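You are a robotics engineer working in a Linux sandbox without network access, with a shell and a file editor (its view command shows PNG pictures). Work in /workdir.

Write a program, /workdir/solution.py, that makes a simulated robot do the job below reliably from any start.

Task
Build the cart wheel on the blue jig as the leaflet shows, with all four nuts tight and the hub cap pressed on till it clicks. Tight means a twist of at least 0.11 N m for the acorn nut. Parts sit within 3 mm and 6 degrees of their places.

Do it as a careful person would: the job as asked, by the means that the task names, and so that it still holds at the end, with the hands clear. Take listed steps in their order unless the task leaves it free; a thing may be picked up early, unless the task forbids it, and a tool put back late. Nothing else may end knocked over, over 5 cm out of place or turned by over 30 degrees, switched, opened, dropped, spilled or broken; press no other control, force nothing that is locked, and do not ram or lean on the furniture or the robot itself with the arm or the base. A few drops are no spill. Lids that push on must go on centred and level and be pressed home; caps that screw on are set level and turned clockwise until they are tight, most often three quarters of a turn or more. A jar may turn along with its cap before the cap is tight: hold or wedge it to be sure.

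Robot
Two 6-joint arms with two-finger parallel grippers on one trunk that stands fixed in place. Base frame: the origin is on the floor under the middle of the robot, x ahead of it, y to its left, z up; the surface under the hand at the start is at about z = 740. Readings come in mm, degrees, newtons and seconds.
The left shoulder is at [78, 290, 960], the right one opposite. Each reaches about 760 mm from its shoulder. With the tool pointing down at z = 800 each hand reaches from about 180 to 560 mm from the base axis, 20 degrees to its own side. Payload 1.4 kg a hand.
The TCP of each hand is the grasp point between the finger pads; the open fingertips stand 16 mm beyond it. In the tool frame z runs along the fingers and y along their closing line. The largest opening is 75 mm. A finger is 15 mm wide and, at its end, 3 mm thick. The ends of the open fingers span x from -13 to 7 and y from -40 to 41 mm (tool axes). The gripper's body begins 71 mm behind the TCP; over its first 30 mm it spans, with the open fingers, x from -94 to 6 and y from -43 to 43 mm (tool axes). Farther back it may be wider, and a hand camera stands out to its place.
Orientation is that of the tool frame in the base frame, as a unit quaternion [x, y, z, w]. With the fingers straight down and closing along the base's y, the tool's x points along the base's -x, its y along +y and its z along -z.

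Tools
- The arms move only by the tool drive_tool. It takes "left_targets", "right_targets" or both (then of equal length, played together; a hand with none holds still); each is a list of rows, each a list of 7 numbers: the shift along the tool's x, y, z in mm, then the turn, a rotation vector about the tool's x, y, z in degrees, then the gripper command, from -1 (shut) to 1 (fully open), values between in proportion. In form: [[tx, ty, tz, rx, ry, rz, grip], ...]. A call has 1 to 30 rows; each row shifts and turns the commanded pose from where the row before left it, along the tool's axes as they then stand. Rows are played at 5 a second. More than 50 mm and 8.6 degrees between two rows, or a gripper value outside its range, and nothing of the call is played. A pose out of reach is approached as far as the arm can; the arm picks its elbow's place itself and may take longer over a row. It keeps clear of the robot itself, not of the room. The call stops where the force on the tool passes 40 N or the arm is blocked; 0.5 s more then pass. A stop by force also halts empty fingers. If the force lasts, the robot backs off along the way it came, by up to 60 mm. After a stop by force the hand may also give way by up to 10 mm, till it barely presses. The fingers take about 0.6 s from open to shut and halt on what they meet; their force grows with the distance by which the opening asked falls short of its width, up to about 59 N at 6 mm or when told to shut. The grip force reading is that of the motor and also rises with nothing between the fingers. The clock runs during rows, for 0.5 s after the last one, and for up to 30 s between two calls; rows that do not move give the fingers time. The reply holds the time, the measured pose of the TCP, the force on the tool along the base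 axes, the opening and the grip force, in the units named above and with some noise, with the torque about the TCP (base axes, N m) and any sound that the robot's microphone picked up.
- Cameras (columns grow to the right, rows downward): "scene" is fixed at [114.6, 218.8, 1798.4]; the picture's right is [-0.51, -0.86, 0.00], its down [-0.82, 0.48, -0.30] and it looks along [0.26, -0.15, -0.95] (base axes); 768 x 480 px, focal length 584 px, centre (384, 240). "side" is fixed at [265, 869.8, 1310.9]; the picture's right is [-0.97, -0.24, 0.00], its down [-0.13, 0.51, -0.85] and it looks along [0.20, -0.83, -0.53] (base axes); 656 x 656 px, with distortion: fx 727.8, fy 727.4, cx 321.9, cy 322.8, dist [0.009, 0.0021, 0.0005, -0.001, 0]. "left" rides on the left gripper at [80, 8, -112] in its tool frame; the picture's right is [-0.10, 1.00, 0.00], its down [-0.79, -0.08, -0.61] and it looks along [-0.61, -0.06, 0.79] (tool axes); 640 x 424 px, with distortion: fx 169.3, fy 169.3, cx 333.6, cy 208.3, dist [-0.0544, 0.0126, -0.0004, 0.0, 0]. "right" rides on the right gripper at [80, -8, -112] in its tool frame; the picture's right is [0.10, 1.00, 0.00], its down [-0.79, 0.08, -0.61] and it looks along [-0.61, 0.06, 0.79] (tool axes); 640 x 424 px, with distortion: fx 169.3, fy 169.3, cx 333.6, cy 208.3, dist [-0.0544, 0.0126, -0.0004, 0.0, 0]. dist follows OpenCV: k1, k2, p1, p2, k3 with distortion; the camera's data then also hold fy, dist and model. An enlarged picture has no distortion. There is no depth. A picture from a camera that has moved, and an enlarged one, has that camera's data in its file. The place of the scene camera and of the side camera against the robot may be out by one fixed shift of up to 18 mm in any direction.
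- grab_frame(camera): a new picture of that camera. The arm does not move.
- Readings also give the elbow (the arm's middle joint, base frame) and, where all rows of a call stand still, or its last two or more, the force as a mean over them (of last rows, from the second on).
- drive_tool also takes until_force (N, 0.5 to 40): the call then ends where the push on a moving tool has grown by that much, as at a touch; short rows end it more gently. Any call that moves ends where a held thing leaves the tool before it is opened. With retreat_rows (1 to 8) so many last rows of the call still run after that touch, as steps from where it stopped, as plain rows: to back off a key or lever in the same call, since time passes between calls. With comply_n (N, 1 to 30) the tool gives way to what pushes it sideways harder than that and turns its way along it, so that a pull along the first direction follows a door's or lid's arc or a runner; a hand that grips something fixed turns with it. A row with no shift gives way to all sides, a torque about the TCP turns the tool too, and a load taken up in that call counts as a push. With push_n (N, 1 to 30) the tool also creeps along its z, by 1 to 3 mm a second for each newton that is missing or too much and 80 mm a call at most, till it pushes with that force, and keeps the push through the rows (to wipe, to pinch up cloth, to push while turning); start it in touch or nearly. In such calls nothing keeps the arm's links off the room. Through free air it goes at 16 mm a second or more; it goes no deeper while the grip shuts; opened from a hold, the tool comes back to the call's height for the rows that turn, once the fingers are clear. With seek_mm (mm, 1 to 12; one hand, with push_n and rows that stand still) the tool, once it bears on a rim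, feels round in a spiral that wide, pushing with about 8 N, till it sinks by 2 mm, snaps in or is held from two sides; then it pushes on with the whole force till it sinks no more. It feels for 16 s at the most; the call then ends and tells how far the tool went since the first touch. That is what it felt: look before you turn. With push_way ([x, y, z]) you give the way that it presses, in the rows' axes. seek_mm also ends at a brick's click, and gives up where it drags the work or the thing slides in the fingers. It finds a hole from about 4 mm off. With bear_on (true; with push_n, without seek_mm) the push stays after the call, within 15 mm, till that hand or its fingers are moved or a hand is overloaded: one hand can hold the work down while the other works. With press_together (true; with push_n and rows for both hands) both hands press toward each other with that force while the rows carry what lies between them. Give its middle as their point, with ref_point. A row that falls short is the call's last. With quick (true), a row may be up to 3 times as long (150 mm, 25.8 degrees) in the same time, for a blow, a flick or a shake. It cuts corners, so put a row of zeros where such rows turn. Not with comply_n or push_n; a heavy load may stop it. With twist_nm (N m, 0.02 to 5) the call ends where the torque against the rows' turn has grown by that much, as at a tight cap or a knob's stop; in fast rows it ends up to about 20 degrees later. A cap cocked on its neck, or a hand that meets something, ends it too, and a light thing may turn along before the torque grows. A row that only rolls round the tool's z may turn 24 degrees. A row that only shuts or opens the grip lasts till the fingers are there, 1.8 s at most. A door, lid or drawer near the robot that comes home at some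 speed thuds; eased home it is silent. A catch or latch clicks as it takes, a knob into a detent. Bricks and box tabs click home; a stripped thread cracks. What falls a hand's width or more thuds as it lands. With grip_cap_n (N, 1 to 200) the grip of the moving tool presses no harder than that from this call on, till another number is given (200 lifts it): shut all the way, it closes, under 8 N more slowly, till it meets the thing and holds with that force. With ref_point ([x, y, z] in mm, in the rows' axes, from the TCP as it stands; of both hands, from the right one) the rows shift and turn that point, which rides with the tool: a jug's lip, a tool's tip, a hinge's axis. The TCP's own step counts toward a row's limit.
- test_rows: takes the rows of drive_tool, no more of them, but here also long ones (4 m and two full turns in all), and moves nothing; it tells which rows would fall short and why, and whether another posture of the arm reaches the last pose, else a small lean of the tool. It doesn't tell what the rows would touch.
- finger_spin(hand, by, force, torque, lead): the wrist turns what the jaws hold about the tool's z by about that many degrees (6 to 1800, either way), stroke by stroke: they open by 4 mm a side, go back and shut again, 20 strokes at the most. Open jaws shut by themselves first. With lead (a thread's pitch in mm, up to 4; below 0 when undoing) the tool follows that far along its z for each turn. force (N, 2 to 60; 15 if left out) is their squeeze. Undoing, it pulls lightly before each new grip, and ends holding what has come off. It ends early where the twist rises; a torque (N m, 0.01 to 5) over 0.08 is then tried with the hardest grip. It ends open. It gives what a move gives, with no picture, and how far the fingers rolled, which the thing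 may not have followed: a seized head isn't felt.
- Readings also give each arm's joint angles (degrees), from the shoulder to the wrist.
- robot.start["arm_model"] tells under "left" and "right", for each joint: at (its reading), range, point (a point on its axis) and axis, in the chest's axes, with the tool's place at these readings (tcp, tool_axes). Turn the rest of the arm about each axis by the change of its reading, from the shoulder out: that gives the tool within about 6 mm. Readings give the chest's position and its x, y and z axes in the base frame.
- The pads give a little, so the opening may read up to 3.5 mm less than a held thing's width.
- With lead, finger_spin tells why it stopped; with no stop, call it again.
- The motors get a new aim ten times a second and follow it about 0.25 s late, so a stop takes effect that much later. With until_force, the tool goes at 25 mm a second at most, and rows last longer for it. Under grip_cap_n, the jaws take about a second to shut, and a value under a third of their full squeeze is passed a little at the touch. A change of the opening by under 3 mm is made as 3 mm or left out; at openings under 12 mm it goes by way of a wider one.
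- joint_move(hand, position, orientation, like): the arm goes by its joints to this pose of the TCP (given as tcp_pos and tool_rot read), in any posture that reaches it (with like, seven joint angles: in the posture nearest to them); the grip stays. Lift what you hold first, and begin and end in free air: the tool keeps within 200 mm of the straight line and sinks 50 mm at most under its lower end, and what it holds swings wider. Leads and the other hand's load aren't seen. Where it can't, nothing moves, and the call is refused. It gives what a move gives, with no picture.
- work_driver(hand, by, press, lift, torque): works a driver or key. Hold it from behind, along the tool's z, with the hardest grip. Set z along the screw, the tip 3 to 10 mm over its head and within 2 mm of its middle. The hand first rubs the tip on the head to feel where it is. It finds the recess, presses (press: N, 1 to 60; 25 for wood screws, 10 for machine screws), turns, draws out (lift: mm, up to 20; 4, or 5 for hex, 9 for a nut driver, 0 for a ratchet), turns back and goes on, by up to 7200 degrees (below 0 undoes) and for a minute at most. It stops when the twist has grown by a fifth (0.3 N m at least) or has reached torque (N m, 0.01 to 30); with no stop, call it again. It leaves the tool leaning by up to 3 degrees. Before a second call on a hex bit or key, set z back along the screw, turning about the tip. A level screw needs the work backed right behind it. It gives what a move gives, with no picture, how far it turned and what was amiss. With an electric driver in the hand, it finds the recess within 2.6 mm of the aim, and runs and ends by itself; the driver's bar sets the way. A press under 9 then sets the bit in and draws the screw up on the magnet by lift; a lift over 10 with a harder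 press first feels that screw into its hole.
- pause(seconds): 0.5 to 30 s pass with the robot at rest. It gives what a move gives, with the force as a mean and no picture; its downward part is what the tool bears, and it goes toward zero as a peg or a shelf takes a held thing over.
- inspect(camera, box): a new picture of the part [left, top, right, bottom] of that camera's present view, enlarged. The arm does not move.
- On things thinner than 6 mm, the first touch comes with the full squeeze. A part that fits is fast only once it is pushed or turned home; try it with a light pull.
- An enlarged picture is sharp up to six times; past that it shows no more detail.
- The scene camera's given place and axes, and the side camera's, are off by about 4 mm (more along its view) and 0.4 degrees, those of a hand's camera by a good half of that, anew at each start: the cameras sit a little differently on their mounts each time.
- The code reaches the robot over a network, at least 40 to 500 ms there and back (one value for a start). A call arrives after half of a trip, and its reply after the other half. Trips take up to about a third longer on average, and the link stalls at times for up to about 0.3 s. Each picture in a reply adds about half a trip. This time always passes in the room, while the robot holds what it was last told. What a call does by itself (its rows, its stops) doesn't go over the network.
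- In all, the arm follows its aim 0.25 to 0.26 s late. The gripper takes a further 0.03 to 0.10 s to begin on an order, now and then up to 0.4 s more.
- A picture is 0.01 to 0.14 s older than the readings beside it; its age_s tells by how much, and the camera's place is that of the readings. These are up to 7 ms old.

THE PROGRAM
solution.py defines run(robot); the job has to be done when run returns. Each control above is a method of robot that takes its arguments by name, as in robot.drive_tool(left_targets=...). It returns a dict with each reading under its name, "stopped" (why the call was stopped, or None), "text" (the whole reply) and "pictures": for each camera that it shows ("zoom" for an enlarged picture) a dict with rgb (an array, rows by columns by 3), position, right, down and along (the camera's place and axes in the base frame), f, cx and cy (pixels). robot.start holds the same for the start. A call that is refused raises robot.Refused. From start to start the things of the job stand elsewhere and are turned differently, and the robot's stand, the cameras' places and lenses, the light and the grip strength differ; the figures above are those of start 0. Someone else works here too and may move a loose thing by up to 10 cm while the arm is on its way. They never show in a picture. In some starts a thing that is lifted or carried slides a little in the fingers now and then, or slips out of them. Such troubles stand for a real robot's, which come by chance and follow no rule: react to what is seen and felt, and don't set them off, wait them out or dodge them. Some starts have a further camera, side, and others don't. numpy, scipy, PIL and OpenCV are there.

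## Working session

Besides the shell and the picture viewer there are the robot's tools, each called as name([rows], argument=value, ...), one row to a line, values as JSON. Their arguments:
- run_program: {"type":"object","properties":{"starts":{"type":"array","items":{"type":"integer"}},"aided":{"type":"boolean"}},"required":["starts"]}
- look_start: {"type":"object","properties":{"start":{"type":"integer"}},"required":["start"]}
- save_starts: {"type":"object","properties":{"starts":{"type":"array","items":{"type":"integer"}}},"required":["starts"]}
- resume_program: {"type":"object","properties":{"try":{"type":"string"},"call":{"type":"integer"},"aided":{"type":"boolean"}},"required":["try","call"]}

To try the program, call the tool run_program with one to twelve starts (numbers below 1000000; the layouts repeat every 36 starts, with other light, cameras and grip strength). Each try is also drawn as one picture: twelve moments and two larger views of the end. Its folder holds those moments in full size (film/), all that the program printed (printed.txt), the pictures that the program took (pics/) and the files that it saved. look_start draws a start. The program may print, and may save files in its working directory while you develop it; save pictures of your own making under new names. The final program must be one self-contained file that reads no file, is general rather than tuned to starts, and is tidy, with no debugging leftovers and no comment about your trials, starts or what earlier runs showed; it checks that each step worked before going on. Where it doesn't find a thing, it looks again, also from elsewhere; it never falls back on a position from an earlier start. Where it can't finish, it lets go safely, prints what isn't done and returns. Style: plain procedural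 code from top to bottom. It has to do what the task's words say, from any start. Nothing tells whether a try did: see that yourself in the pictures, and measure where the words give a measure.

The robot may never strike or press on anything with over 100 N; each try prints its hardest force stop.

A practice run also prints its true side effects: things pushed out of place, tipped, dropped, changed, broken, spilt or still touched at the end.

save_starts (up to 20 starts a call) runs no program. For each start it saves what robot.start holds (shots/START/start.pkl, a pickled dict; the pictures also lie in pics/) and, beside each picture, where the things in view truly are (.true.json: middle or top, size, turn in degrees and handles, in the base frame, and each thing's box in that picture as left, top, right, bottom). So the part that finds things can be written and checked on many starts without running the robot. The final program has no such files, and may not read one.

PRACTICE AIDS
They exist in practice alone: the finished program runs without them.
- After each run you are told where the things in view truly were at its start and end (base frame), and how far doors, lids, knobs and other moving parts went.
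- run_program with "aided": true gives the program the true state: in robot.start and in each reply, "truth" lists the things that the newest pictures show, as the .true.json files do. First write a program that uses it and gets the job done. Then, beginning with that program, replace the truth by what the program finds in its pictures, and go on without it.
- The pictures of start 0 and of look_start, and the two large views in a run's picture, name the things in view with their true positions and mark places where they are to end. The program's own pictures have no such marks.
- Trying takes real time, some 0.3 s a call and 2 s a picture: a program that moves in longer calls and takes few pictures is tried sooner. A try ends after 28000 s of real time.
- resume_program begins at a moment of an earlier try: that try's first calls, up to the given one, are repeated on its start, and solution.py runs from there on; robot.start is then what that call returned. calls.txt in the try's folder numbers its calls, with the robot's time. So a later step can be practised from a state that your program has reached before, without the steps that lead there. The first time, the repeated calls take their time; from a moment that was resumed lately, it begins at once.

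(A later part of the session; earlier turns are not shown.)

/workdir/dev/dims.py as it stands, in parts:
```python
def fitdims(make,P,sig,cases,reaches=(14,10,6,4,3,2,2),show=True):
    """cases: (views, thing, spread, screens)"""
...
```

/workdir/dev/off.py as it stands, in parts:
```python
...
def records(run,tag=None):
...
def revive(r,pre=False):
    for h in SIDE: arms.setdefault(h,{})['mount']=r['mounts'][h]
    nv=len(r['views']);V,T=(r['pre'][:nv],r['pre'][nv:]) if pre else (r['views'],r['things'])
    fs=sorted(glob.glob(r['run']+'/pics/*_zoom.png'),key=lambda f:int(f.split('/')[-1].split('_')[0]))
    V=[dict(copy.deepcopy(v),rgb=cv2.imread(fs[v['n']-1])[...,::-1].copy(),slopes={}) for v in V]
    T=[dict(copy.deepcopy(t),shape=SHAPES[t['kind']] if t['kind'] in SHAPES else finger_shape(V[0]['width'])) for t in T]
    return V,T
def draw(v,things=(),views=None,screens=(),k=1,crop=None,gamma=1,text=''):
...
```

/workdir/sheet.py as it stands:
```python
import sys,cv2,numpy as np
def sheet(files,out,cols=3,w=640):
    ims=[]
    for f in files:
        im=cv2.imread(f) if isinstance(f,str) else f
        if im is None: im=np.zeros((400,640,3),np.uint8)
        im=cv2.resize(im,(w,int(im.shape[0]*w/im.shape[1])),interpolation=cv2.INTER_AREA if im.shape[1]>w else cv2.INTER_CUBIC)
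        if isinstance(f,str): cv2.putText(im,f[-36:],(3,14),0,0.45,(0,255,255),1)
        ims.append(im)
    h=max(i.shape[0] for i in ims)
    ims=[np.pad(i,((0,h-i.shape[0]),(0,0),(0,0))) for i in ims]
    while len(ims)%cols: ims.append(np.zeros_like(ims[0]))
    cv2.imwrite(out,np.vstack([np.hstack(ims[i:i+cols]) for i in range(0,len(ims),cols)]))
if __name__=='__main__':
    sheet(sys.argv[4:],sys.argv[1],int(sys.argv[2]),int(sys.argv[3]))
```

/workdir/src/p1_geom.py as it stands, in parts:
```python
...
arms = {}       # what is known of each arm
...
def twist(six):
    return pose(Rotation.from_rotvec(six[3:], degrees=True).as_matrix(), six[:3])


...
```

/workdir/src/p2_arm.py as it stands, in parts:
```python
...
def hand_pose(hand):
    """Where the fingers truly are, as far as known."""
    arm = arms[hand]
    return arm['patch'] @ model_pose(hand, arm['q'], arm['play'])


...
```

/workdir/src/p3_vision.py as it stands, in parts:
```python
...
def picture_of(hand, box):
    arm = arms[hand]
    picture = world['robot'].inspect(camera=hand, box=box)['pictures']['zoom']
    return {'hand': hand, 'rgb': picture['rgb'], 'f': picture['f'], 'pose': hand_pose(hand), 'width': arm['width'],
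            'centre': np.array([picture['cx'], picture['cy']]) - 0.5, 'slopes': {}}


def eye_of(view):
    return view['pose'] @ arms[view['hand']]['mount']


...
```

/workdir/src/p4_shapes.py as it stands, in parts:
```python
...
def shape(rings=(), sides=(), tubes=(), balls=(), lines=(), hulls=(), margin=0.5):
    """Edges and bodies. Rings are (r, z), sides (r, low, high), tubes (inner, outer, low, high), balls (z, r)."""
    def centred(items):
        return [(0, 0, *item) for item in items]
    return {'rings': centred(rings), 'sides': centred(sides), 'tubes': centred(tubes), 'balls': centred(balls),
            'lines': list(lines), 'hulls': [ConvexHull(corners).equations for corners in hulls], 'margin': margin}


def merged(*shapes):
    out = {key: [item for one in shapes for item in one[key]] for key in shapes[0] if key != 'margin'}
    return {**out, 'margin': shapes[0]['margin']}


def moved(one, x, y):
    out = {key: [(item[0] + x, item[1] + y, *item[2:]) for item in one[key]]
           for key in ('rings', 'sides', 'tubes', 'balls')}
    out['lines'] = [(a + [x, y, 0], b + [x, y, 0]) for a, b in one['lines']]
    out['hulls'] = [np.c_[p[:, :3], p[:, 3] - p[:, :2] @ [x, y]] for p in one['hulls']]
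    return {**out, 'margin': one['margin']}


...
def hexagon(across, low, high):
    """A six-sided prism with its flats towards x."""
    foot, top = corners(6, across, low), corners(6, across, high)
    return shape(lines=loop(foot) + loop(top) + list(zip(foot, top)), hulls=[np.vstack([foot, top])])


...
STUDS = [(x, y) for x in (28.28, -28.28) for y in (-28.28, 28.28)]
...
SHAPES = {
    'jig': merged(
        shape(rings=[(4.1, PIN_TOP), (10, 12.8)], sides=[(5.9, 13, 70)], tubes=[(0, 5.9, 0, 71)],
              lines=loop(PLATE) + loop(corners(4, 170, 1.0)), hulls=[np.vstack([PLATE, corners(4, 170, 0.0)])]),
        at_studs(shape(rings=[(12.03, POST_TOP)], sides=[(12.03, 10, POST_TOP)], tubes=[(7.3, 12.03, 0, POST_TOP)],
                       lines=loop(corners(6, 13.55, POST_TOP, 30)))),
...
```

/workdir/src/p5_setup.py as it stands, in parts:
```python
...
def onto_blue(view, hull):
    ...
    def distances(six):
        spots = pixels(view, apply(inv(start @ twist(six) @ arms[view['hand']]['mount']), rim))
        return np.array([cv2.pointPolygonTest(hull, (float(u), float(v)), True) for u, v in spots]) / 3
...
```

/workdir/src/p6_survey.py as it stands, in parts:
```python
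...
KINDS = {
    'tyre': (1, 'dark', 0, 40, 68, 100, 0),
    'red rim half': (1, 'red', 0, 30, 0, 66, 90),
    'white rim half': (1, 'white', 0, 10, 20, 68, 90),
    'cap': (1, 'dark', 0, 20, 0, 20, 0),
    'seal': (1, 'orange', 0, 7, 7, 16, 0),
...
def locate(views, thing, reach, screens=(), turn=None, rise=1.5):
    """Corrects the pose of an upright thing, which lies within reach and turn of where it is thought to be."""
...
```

View /workdir/v/a.png

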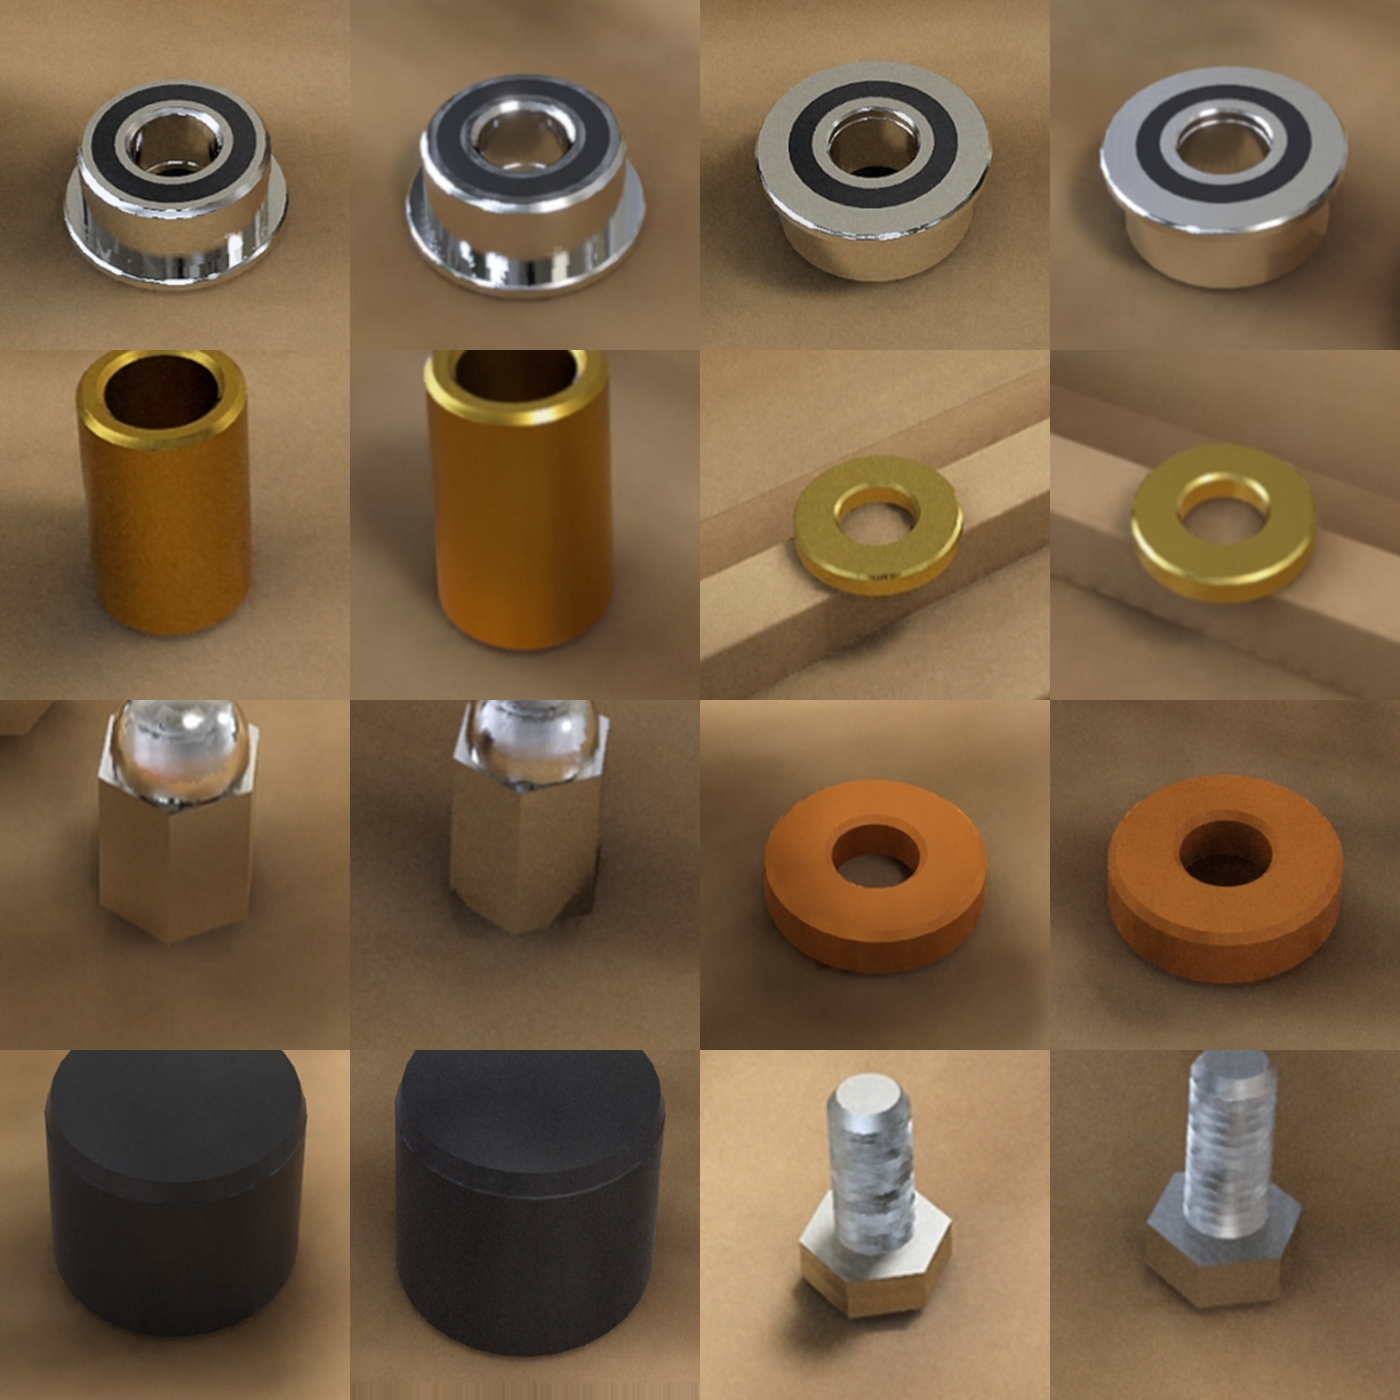

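```bash
cd /workdir && python - <<'E'
import json,glob,collections
d=collections.defaultdict(list)
for f in glob.glob('shots/*/pics/*scene*.true.json'):
    j=json.load(open(f))
    for t in (j if isinstance(j,list) else j.get('things',j)):
        n=t['name'] if isinstance(t,dict) else t
        t=t if isinstance(t,dict) else j[t]
        d[n].append(t.get('size'))
import numpy as np
for k,v in d.items():
    v=np.array([x for x in v if x]);print(k,len(v),v.min(0),v.max(0))
E
cat > /tmp/a.py <<'E'
exec(open('dev/off.py').read());exec(open('dev/dims.py').read())
R=records('012_start3','close')+records('012_start8','close')
M={
'lower bearing':(lambda p:shape(rings=[(p['rf'],p['zf']),(p['r1'],12),(p['r2'],12),(p['r3'],12)],sides=[(p['rb'],4,11)],tubes=[(6.3,p['rb'],0,11.2),(0,13,0,12),(6.3,p['rf'],0,p['zf'])]),dict(rf=16.5,zf=1.5,r1=12.3,r2=8.3,r3=6.5,rb=14)),
'upper bearing':(lambda p:shape(rings=[(p['rf'],p['zf']),(p['r1'],12),(p['r2'],12),(p['r3'],12),(p['rb'],p['zb'])],sides=[(p['rb'],1,9)],tubes=[(6.3,p['rb'],p['zb'],11.2),(6.3,p['rf'],10.3,p['zf'])]),dict(rf=16.3,zf=11.5,r1=12,r2=8.3,r3=6.5,rb=14,zb=.7)),
'spacer':(lambda p:shape(rings=[(p['r'],p['z0']),(p['r'],p['z1']),(p['ri'],p['z2'])],sides=[(p['r'],2,27)],tubes=[(0,p['r'],p['z0'],p['z1'])]),dict(r=9,z0=1,z1=28,ri=6.2,z2=28.5)),
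'washer':(lambda p:shape(rings=[(p['r'],p['z0']),(p['r'],p['z1']),(p['ri'],p['z2'])],tubes=[(p['ri'],p['r'],p['z0'],p['z1'])]),dict(r=9,z0=.3,z1=2.6,ri=4.4,z2=2.6)),
'nut':(lambda p:merged(hexagon(p['af'],0,p['h']),shape(balls=[(p['zb'],p['rb'])],tubes=[(0,5.5,0,20)])),dict(af=14,h=16.5,zb=17,rb=6.5)),
'seal':(lambda p:shape(rings=[(p['r'],p['z0']),(p['r'],p['z1']),(p['ri'],p['z2'])],sides=[(p['r'],1,7)],tubes=[(p['ri'],p['r'],p['z0'],p['z1'])]),dict(r=16,z0=.6,z1=7.2,ri=6.3,z2=7.2)),
'cap':(lambda p:shape(rings=[(p['r'],p['z0']),(p['rt'],p['h'])],sides=[(p['r'],2,24)],tubes=[(0,p['r'],p['z0'],p['h']-2),(0,p['rt'],0,p['h'])]),dict(r=20,z0=1,rt=18.5,h=30)),
'bolt':(lambda p:merged(hexagon(p['af'],0,p['h']),shape(rings=[(p['rt'],p['H'])],sides=[(p['r'],6,20)],tubes=[(0,p['r']-.1,0,20.5)])),dict(af=13,h=5.3,rt=3,H=22,r=4)),
}
ims=[]
for kind,(make,P) in M.items():
    cases=[];SHAPES[kind]=make(P)
    for r in R:
        if r['things'][0]['kind']==kind:
            V,T=revive(r);m=locate(V,T[0],7)
            cases.append((V,T[0],np.array([3,3,1.5,.4,.4,6 if KINDS[kind][6] else 0]),[]))
    print(kind,np.array([c[1]['match'] for c in cases]))
    cases=[c for c in cases if c[1]['match']>.3]
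    P=fitdims(make,P,{'*':1},cases,reaches=(7,5,4,3,2,2))
    print('   z',np.array([c[1]['pose'][2,3] for c in cases]))
    for c in (cases[0],cases[-1]): ims.append(draw(c[0][0],[c[1]],k=2,crop=c[1]))
sheet(ims,'v/a.png',4,350)
E
python /tmp/a.py
```

```text
red rim half 15 [140. 140.  53.] [140. 140.  53.]
white rim half 15 [140. 140.  16.] [140. 140.  16.]
ribbed cart tire 15 [206. 206.  42.] [206. 206.  42.]
flanged bearing 30 [33. 33. 12.] [33. 33. 12.]
brass spacer 15 [19. 19. 29.] [19. 19. 29.]
orange dust seal 15 [32. 32.  8.] [32. 32.  8.]
rim bolt 60 [13. 15. 22.] [13. 15. 22.]
yellow zinc washer 60 [19. 19.  3.] [19. 19.  3.]
acorn nut 15 [14. 16. 23.] [14. 16. 23.]
lower bearing [0.53 0.6  0.53 0.47]
rf=16.61(0.10) zf=2.05(0.10) r1=12.53(0.07) r2=7.81(0.06) r3=6.25(0.06) rb=14.00(0.11) match 0.68
   z [736.46 737.97 738.49 738.23]
upper bearing [0.82 0.74 0.58 0.52]
rf=16.53(0.09) zf=11.51(0.04) r1=11.77(0.07) r2=8.53(0.05) r3=6.66(0.05) rb=13.95(0.09) zb=0.75(0.10) match 0.92
   z [735.96 734.17 738.83 739.73]
spacer [0.79 0.02 0.68 0.51]
r=9.43(0.08) z0=1.19(0.62) z1=28.13(0.52) ri=6.19(0.07) z2=28.23(0.52) match 0.70
   z [739.08 739.21 738.81]
washer [0.93 0.62 0.89 0.65 0.86 0.7  0.87 0.67 0.66 0.55 0.73 0.59 0.67 0.64 0.63 0.67]
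r=9.29(0.04) z0=0.49(0.48) z1=2.54(0.47) ri=4.33(0.03) z2=2.45(0.47) match 0.68
   z [755.18 755.74 755.39 755.31 756.55 755.35 754.78 755.49 756.68 756.51 756.79 756.33 756.34 756.24 756.22 756.45]
nut [0.77 0.54 0.71 0.63 0.21 0.45 0.61 0.5  0.51 0.67 0.56 0.54 0.54 0.59 0.61 0.42]
af=13.95(0.06) h=15.85(0.09) zb=16.56(0.19) rb=6.05(0.11) match 0.41
   z [740.84 740.01 740.02 738.23 738.49 739.12 739.74 739.7  739.74 740.33 739.48 740.24 738.74 739.04 739.93]
seal [0.87 0.84 0.85 0.88]
r=15.98(0.11) z0=1.06(0.56) z1=6.99(0.54) ri=6.31(0.06) z2=6.97(0.54) match 0.55
   z [742.28 740.98 741.17 740.78]
cap [0.49 0.4  0.6  0.59]
r=19.58(0.14) z0=0.76(0.70) rt=18.62(0.14) h=30.20(0.59) match 0.48
   z [737.26 737.41 740.48 739.51]
bolt [0.89 0.69 0.78 0.86 0.87 0.86 0.79 0.75 0.87 0.68 0.85 0.8  0.88 0.73 0.65 0.8 ]
af=12.99(0.06) h=5.40(0.06) rt=2.92(0.04) H=22.19(0.09) r=3.96(0.03) match 0.51
   z [740.78 740.43 740.77 739.31 742.   740.16 741.18 739.49 742.19 741.27 742.26 740.97 741.47 740.66 740.06 740.76]
```

View /workdir/v/a.png

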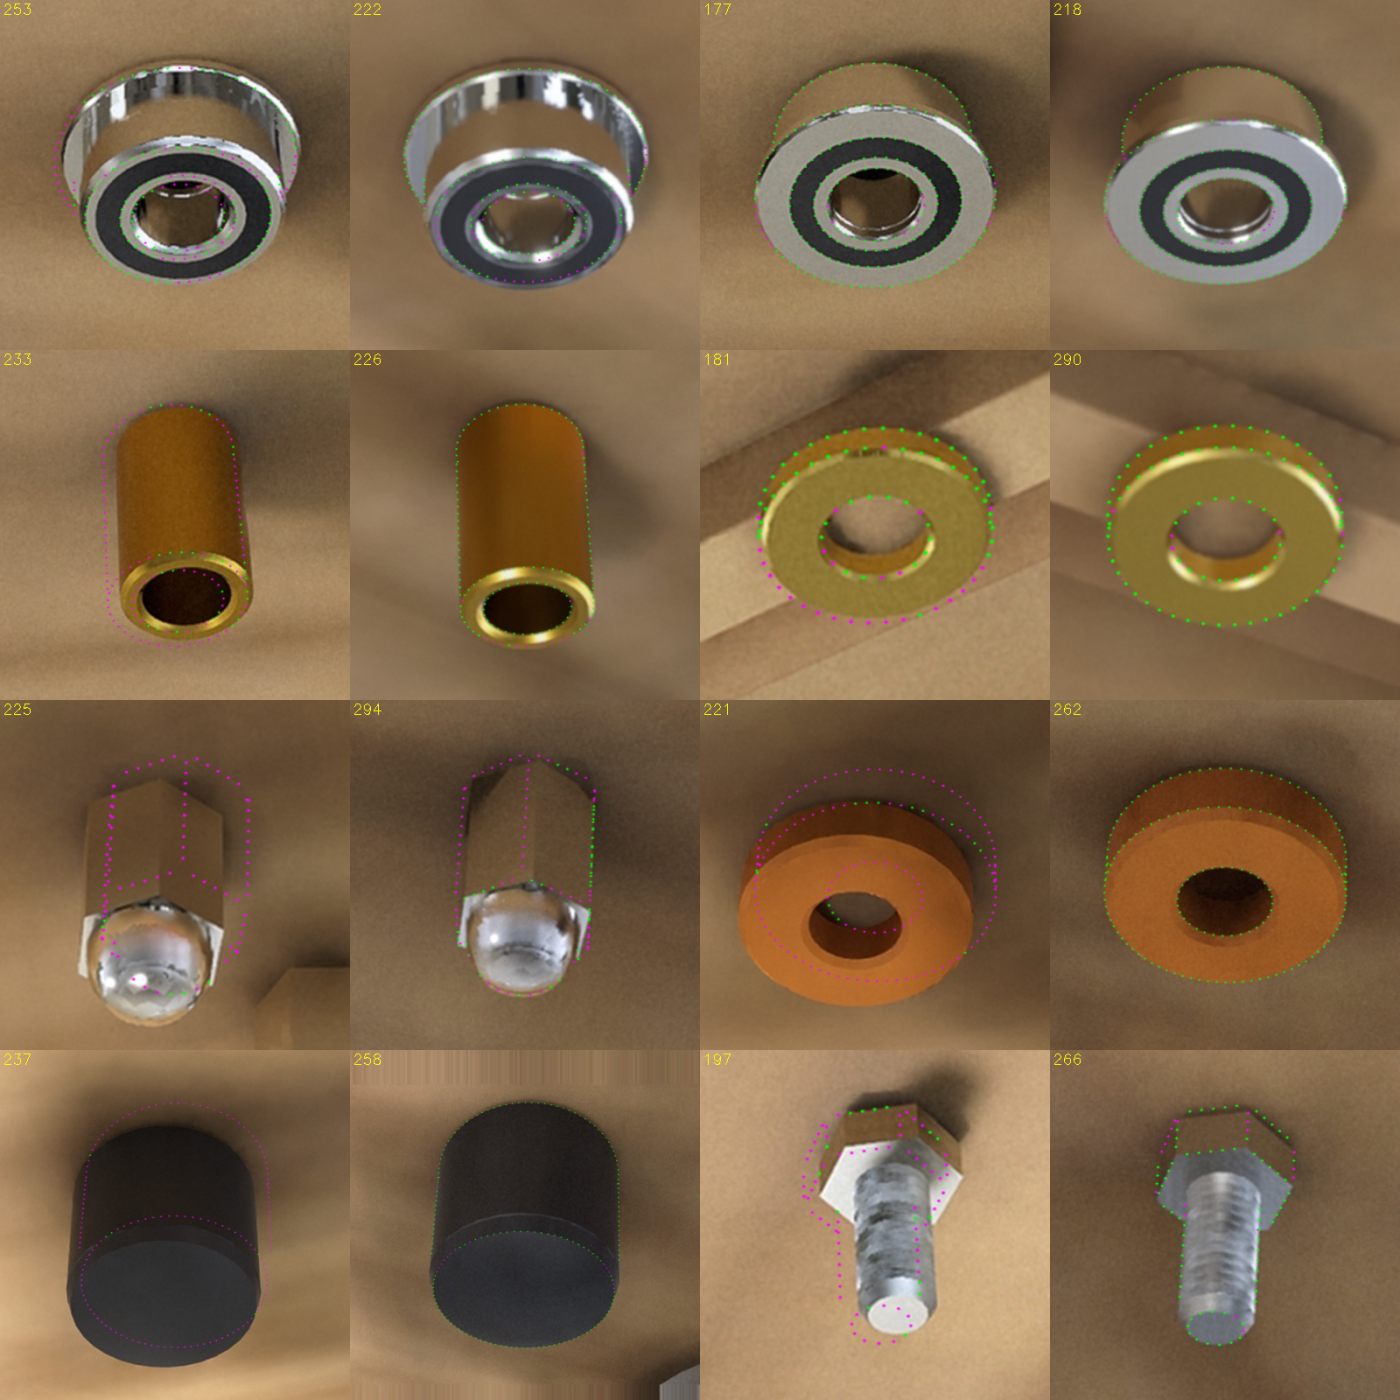

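```bash
cd /workdir && python - <<'E'
p='src/p3_vision.py';s=open(p).read()
s=s.replace("""    return {'hand': hand, 'rgb': picture['rgb'], 'f': picture['f'], 'pose': hand_pose(hand), 'width': arm['width'],
            'centre': np.array([picture['cx'], picture['cy']]) - 0.5, 'slopes': {}}""","""    return {'hand': hand, 'pose': hand_pose(hand), 'mount': arm['mount'], 'width': arm['width'], 'slopes': {},
            'rgb': picture['rgb'], 'f': picture['f'], 'centre': np.array([picture['cx'], picture['cy']]) - 0.5}""")
s=s.replace("return view['pose'] @ arms[view['hand']]['mount']","return view['pose'] @ view['mount']")
open(p,'w').write(s)
p='src/p5_setup.py';s=open(p).read()
s=s.replace("twist(six) @ arms[view['hand']]['mount'])","twist(six) @ view['mount'])");open(p,'w').write(s)
p='dev/off.py';s=open(p).read()
s=s.replace("V=[dict(copy.deepcopy(v),rgb","V=[dict({'mount':r['mounts'][v['hand']]},**copy.deepcopy(v),rgb");s=s.replace("V=[dict({'mount':r['mounts'][v['hand']]},**copy.deepcopy(v),rgb","V=[dict({'mount':r['mounts'][v['hand']],**copy.deepcopy(v)},rgb");open(p,'w').write(s)
E
python /tmp/a.py
cat > /tmp/b.py <<'E'
exec(open('dev/off.py').read())
R=records('012_start3','close')+records('012_start8','close');ims=[]
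for kind in ['tyre','red rim half','white rim half']:
    for r in [r for r in R if r['things'][0]['kind']==kind][1:3]:
        V,T=revive(r);ims.append(draw(V[0],T,gamma=.6 if kind=='tyre' else 1)[::-1,::-1])
sheet(ims,'v/b.png',2,700)
E
python /tmp/b.py
```

```text
lower bearing [0.53 0.6  0.53 0.47]
rf=16.51(0.09) zf=1.98(0.08) r1=12.61(0.08) r2=7.79(0.06) r3=6.21(0.05) rb=13.99(0.10) match 0.77
   z [736.54 737.67 738.58 738.5 ]
upper bearing [0.82 0.74 0.58 0.52]
rf=16.61(0.09) zf=11.51(0.04) r1=11.84(0.07) r2=8.57(0.05) r3=6.70(0.05) rb=14.01(0.09) zb=0.68(0.10) match 0.93
   z [736.72 734.91 738.22 739.22]
spacer [0.79 0.02 0.68 0.51]
r=9.28(0.07) z0=1.41(0.62) z1=28.06(0.52) ri=6.12(0.06) z2=28.16(0.52) match 0.88
   z [736.6  740.73 739.95]
washer [0.93 0.62 0.89 0.65 0.86 0.7  0.87 0.67 0.66 0.55 0.73 0.59 0.67 0.64 0.63 0.67]
r=9.21(0.04) z0=0.56(0.48) z1=2.62(0.47) ri=4.33(0.03) z2=2.51(0.47) match 0.83
   z [754.87 755.26 754.76 755.02 755.28 754.82 754.99 754.79 757.27 757.13 757.15 756.93 756.85 756.84 756.79 757.08]
nut [0.77 0.54 0.71 0.63 0.21 0.45 0.61 0.5  0.51 0.67 0.56 0.54 0.54 0.59 0.61 0.42]
af=13.88(0.05) h=15.79(0.07) zb=16.69(0.14) rb=5.87(0.08) match 0.69
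   z [740.89 740.98 740.12 738.12 736.34 738.44 739.93 740.1  740.25 740.53 739.95 740.32 739.16 739.05 739.37]
seal [0.87 0.84 0.85 0.88]
r=16.00(0.10) z0=1.08(0.56) z1=7.03(0.54) ri=6.32(0.05) z2=6.99(0.54) match 0.99
   z [742.1  741.56 741.03 740.66]
cap [0.49 0.4  0.6  0.59]
r=19.68(0.13) z0=0.60(0.70) rt=18.70(0.13) h=30.18(0.59) match 0.91
   z [740.39 734.87 739.95 739.08]
bolt [0.89 0.69 0.78 0.86 0.87 0.86 0.79 0.75 0.87 0.68 0.85 0.8  0.88 0.73 0.65 0.8 ]
af=12.99(0.05) h=5.46(0.05) rt=2.92(0.03) H=22.29(0.08) r=3.95(0.02) match 0.83
   z [740.85 740.72 741.21 739.26 742.22 740.35 741.65 739.22 742.03 741.02 742.1  740.79 741.28 740.45 739.8  740.54]
```

View /workdir/v/b.png

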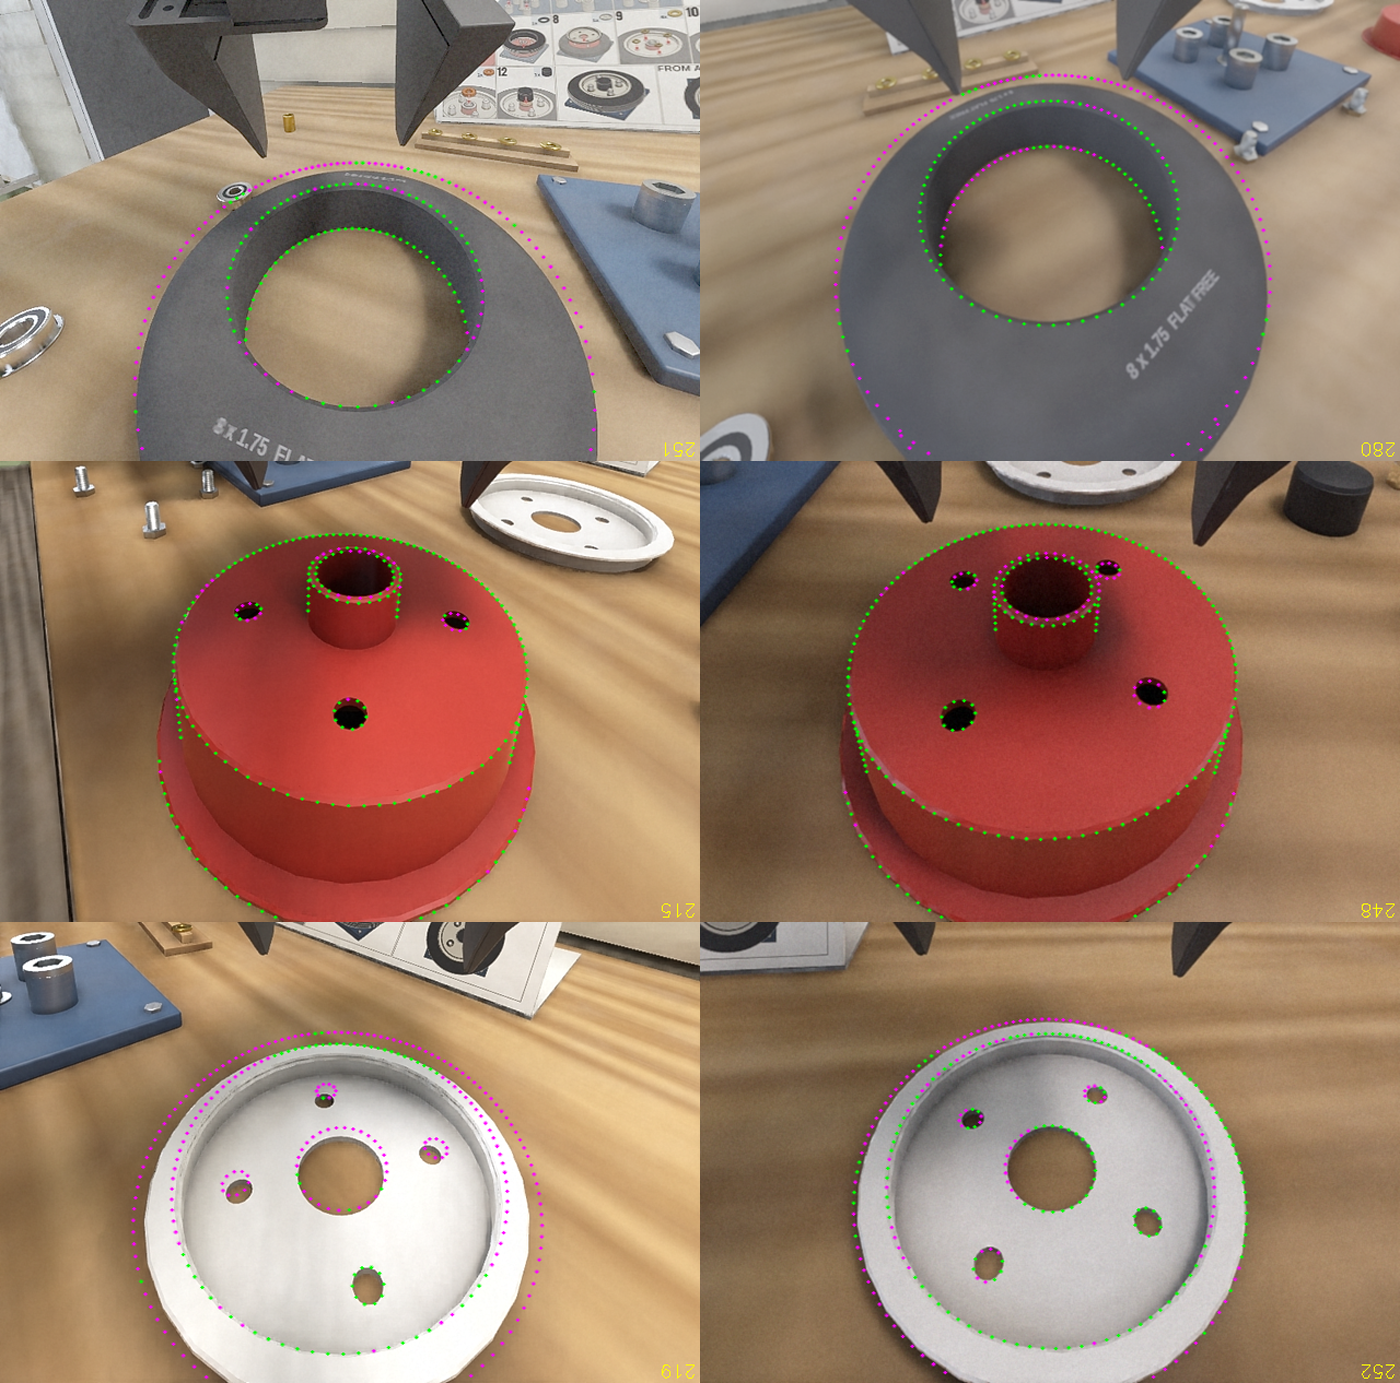

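```bash
cd /workdir && cat > /tmp/a.py <<'E'
exec(open('dev/off.py').read());exec(open('dev/dims.py').read())
R=records('012_start3','close')+records('012_start8','close')
def studs(one,R): return merged(*(moved(one,x*R/40,y*R/40) for x,y in STUDS))
M={
'tyre':(lambda p:shape(rings=[(p['rb'],p['zb']),(p['ri'],p['zi']),(p['ro'],p['zo']),(p['ro'],42-p['zo'])],tubes=[(p['rb'],p['ro'],p['zb'],p['zi']-3),(p['ri'],90,2,p['zi'])]),dict(rb=63.5,zb=1,ri=65,zi=42,ro=99,zo=37)),
'red rim half':(lambda p:merged(shape(rings=[(p['rf'],p['zf']),(p['rd'],p['zd']),(p['rh'],p['zh']),(p['rb'],p['zb'])],sides=[(p['rh'],p['zd']+2,p['zh'])],tubes=[(60,p['rf']-.5,0,p['zf']),(p['rb'],p['rd'],0,p['zd']),(p['rb'],p['rh'],0,p['zh'])]),studs(shape(rings=[(p['r'],p['z'])]),p['R'])),dict(rf=70,zf=1,rd=63,zd=32.5,rh=17,zh=52.5,rb=14.3,zb=52.5,r=4.6,z=32.5,R=40)),
'white rim half':(lambda p:merged(shape(rings=[(p['ro'],p['zo']),(p['ri'],p['zi']),(p['rc'],p['zc'])],tubes=[(p['rc'],62,0,p['zc']),(p['ri'],62,0,p['zi']),(p['ri'],p['ro'],13,p['zo'])]),studs(shape(rings=[(p['r'],p['z'])]),p['R'])),dict(ro=69.6,zo=15,ri=59,zi=15,rc=17.8,zc=2.5,r=4.7,z=2.5,R=40)),
}
ims=[]
for kind,(make,P) in M.items():
    cases=[];SHAPES[kind]=make(P)
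    for r in R:
        if r['things'][0]['kind']==kind:
            V,T=revive(r);m=locate(V,T[0],7,rise=4)
            cases.append((V,T[0],np.array([3,3,2.5,.6,.6,6 if KINDS[kind][6] else 0]),[]))
    print(kind,np.array([c[1]['match'] for c in cases]))
    P=fitdims(make,P,{'*':1.5,'R':0},cases,reaches=(14,10,7,5,4,3,2,2))
    print('   z',np.array([c[1]['pose'][2,3] for c in cases]))
    for c in cases[1:3]: ims.append(draw(c[0][0],[c[1]],gamma=.6 if kind=='tyre' else 1))
sheet(ims,'v/a.png',2,600)
E
python /tmp/a.py
```

```text
tyre [0.81 0.97 0.76 0.9 ]
rb=63.50(1.50) zb=1.00(1.50) ri=62.31(0.48) zi=41.05(1.03) ro=100.49(0.76) zo=36.92(1.25) match 0.76
   z [737.55 738.65 739.43 738.7 ]
red rim half [0.78 0.8  0.74 0.75]
rf=70.02(0.14) zf=1.94(0.62) rd=62.38(0.11) zd=32.47(0.60) rh=15.97(0.10) zh=51.25(0.60) rb=14.03(0.08) zb=52.78(0.60) r=4.74(0.05) z=33.50(0.60) match 0.91
   z [738.88 739.56 737.26 737.68]
white rim half [0.71 0.24 0.68 0.32]
ro=69.87(0.17) zo=14.20(0.66) ri=60.11(0.15) zi=14.93(0.66) rc=17.48(0.09) zc=2.56(0.67) r=4.77(0.07) z=2.57(0.66) match 0.60
   z [732.29 737.09 733.34 738.77]
```

View /workdir/v/a.png

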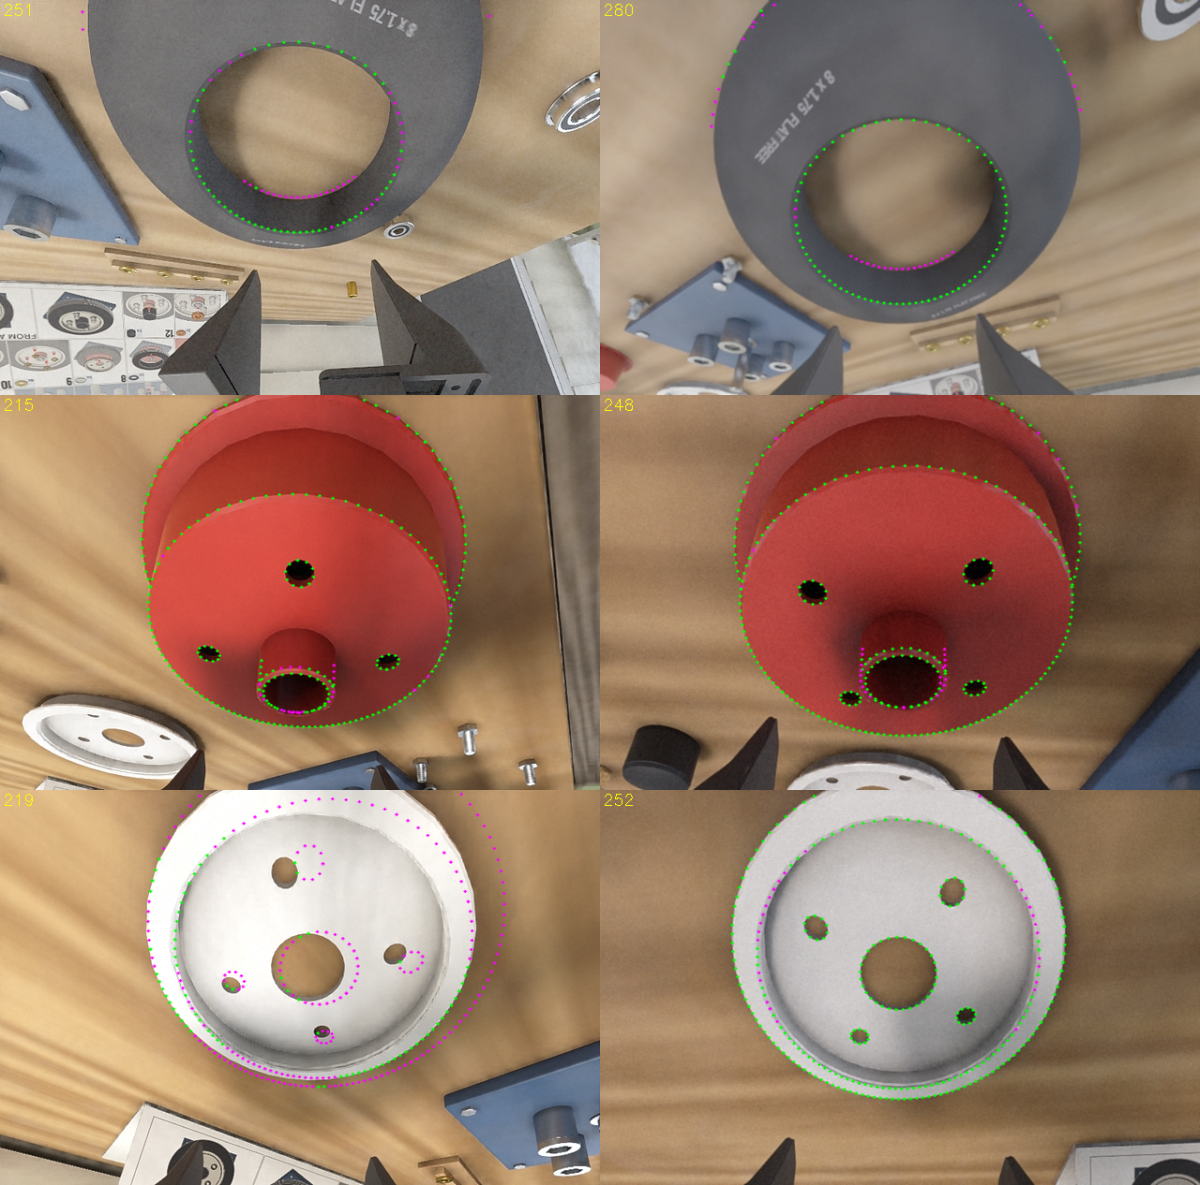

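```bash
cd /workdir && cat dev/m6.py dev/m7.py dev/m8.py dev/m9.py | cut -c1-220; ls runs/0{07,08,09,10,11}*/ | grep -v film | head -60 | tr '\n' ' '; python -c "
import json;j=json.load(open('shots/3/pics/'+[f for f in __import__('os').listdir('shots/3/pics') if 'scene' in f and 'true' in f][0]));print(str(j)[:600])"
```

```text
exec(open('dev/kin.py').read());exec(open('dev/vis.py').read())
from scipy.optimize import least_squares
def vec(T): return np.r_[T[:3,3],Rot.from_matrix(T[:3,:3]).as_rotvec(degrees=True)]
def grav(h,q):
    F=frames(h,q);s=SIDE[h]
    ax=[-s*F[0][:3,2],F[1][:3,1],F[2][:3,1],F[3][:3,1],-s*F[4][:3,0],-s*F[5][:3,2]]
    ms=[(1,1.47,(0,0,130)),(2,.98,(-54,0,120)),(3,.47,(0,0,55)),(4,.4,(0,0,0)),(5,.8,(5,0,80))]
    return np.array([sum(m*9.81e-3*np.cross(apply(F[k],c)-F[j][:3,3],[0,0,-1])@ax[j] for k,m,c in ms if k>=j) for j in range(6)])
def fkx(h,q,dl):
    s=SIDE[h]
    T=pose(rz(-s*q[0]),(60,300*s,960))@pose(ry(q[1]),(20+dl[0],0,0))@pose(ry(q[2]),(0,0,264+dl[1]))@pose(ry(q[3]),(-60,0,245+dl[2]))@pose(rx(-s*(q[4]-90)),(0,0,74+dl[3]))@pose(rz(-s*q[5]))@pose(p=(44,0,166.3))
    return T
names=dict(B=6,dq=6,E=6,sag=6,bl=6,dl=4,gain=6,sn=6,cs=6)
def split(x):
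    o={};i=0
    for k,n in names.items(): o[k]=x[i:i+n];i+=n
    return o
def model(h,p,q,g,sg):
    c=pose(p=(510,30,780))
    return c@delta(p['B'])@inv(c)@fkx(h,q+p['dq']+p['sag']*g-p['bl']*sg+p['gain']*(q-[30,45,70,40,90,0])/100+p['sn']*np.sin(np.radians(2*q))+p['cs']*np.cos(np.radians(2*q)),p['dl'])@delta(p['E'])
def data(s,h):
    out,st=pickle.load(open(f'dev/poses{s}.pkl','rb'));good=[o for o in out if o['q']>.8];Jw=good[0]['C']@good[0]['T'];Jw=pose(rz(vec(Jw)[5]),(*Jw[:2,3],740))
    M=inv(rd(st,h))@ortho(campose(st['pictures'][h]));D=[];prev=None;sg=np.zeros(6)
    for o in [o for o in out if o['cam']==h]:
        q=fineq(o['move']['r'],h)
        if prev is not None: sg=np.clip(sg+(q-prev)/.2*(np.abs(q-prev)>.15),-1,1)
        prev=q
        if o['q']>.85 and np.trace(o['cov'][:3,:3])<.03: D.append((q,grav(h,q),sg.copy(),Jw@inv(o['T']),o['tag'],o['T']))
    return D,M,Jw
def solve(h,D,M,Jw,sig):
    sg=np.concatenate([np.ones(n)*sig.get(k,0) for k,n in names.items()]);fr=sg>0
    def full(y): x=np.zeros(len(sg));x[fr]=y;return split(x)
    def err(y):
        p=full(y);return np.array([vec(inv(Ct@inv(M))@model(h,p,q,g,s)) for q,g,s,Ct,*_ in D])
    y=np.zeros(fr.sum());sc=np.tile([.4,.4,.4,.1,.1,.1],len(D))
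    for it in range(3):
        e=err(y).ravel()/sc;J=np.array([(err(y+.01*d).ravel()/sc-e)/.01 for d in np.eye(len(y))]).T
        w=np.ones(len(e)) if it==0 else 1/np.sqrt(1+(e/2)**2)
        y=y-np.linalg.solve(J.T@(J*w[:,None])+np.diag(sg[fr]**-2.),J.T@(w*e)+y/sg[fr]**2)
    return full(y),err(y)
if __name__=='__main__':
 import sys
 for s in sys.argv[1:]:
  for h in SIDE:
    D,M,Jw=data(s,h)
    if len(D)<25: continue
    print(s,h,len(D))
    for sig in (dict(B=[5,5,5,.01,.01,.5],dq=3,E=3,bl=.3),dict(B=[5,5,5,.01,.01,.5],dq=3,E=3,bl=.3,sag=1),dict(B=5,dq=3,E=3,bl=.3,sag=1,dl=3,gain=2)):
        p,e=solve(h,D,M,Jw,sig);print('  rms',e.std(0),*[f'{k}{p[k]}' for k in sig])
exec(open('dev/kin.py').read());exec(open('dev/plot.py').read())
ims=[]
for s in (13,15,3):
    L=pickle.load(open(f'runs/008_start{s}/log.pkl','rb'))
    for j in range(5):
        S=[]
        for m in range(4):
            A=[l for l in L if l['tag']==f'm{m}']
            a=np.array([l['a'][j] for l in A]);mv=np.array([(fineq(l['r'],'left')-l['q'])[j]*l['sg'][j] for l in A])
            S.append((a+m*.022,mv))
        ims.append(plot(S,f's{s} j{j}',w=380,h=360,lines=False))
grid(ims,5,'v/a.png')
exec(open('dev/kin.py').read());exec(open('dev/vis.py').read());exec(open('dev/show.py').read().split('if __name')[0])
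L=pickle.load(open('runs/008_start13/log.pkl','rb'));st=L[-1]['start'];P=[l for l in L if 'pic' in l]
M=inv(rd(st,'left'))@ortho(campose(st['pictures']['left']));c=P[0]['pic'];print(M)
def ray(u,v): return M[:3,:3]@[(u*640/600-c['cx'])/c['f'],(v*640/600-c['cy'])/c['f'],1]
for n,a,b in [('A',(131,226),(450,200)),('B',(144,264),(446,236)),('Ao',(122,227),(459,198)),('E',(75,297),(497,250))]:
    ra,rb=ray(*a),ray(*b)
    w=75 if n in 'AB' else 79 if n=='Ao' else 90
    t=np.linalg.lstsq(np.c_[-ra,rb],[0,w,0],rcond=None)[0];print(n,M[:3,3]+t[0]*ra,M[:3,3]+t[1]*rb)
for n,a,y in [('C',(145,395),-39),('C',(465,395),39),('D',(55,395),-39),('D',(552,395),39)]:
    r=ray(*a);print(n,M[:3,3]+r*(y-M[1,3])/r[1])
for a in [(0,372),(600,333)]:
    r=ray(*a);print('F',M[:3,3]+r*(-3-M[0,3])/r[0])
exec(open('dev/off.py').read())
ims=[]
for r in records('012_start3','close'):
    V,T=revive(r);ims.append(draw(V[0],T,k=2,crop=T[0],text=f"{T[0]['kind']} {T[0]['match']:.2f}"))
sheet(ims,'v/a.png',8,250)
runs/007_start1/: calls.txt log.pkl pics printed.txt solution.py  runs/007_start13/: calls.txt log.pkl pics printed.txt solution.py  runs/007_start15/: calls.txt log.pkl pics printed.txt solution.py  runs/007_start3/: calls.txt log.pkl pics printed.txt solution.py  runs/008_start13/: calls.txt log.pkl pics printed.txt solution.py  runs/008_start15/: calls.txt log.pkl pics printed.txt solution.py  runs/008_start3/: calls.txt log.pkl pics printed.txt solution.py  runs/009_start13/: calls.txt pics printed.txt solution.py  runs/009_start3/: calls.txt pics printed.txt solution.py {'time_s': 0.0, 'things': [{'name': 'red rim half', 'centre': [383.0, -173.0, 766.0], 'size': [140.0, 140.0, 53.0], 'yaw': -85.0, 'tilt': 0, 'foot_top_z': [740.0, 793.0], 'box': [445, 262, 521, 337]}, {'name': 'white rim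 half', 'centre': [598.0, -157.0, 748.0], 'size': [140.0, 140.0, 16.0], 'yaw': -76.0, 'tilt': 0, 'foot_top_z': [740.0, 755.0], 'box': [418, 158, 491, 225]}, {'name': 'ribbed cart tire', 'centre': [417.0, 300.0, 761.0], 'size': [206.0, 206.0, 42.0], 'yaw': -87.0, 'tilt': 0, 'foot_top_z': [740.0, 782.0], 'box': [161, 277, 265, 374]}, {'name': 'flanged bearing', 'centre': [337.0, 
```

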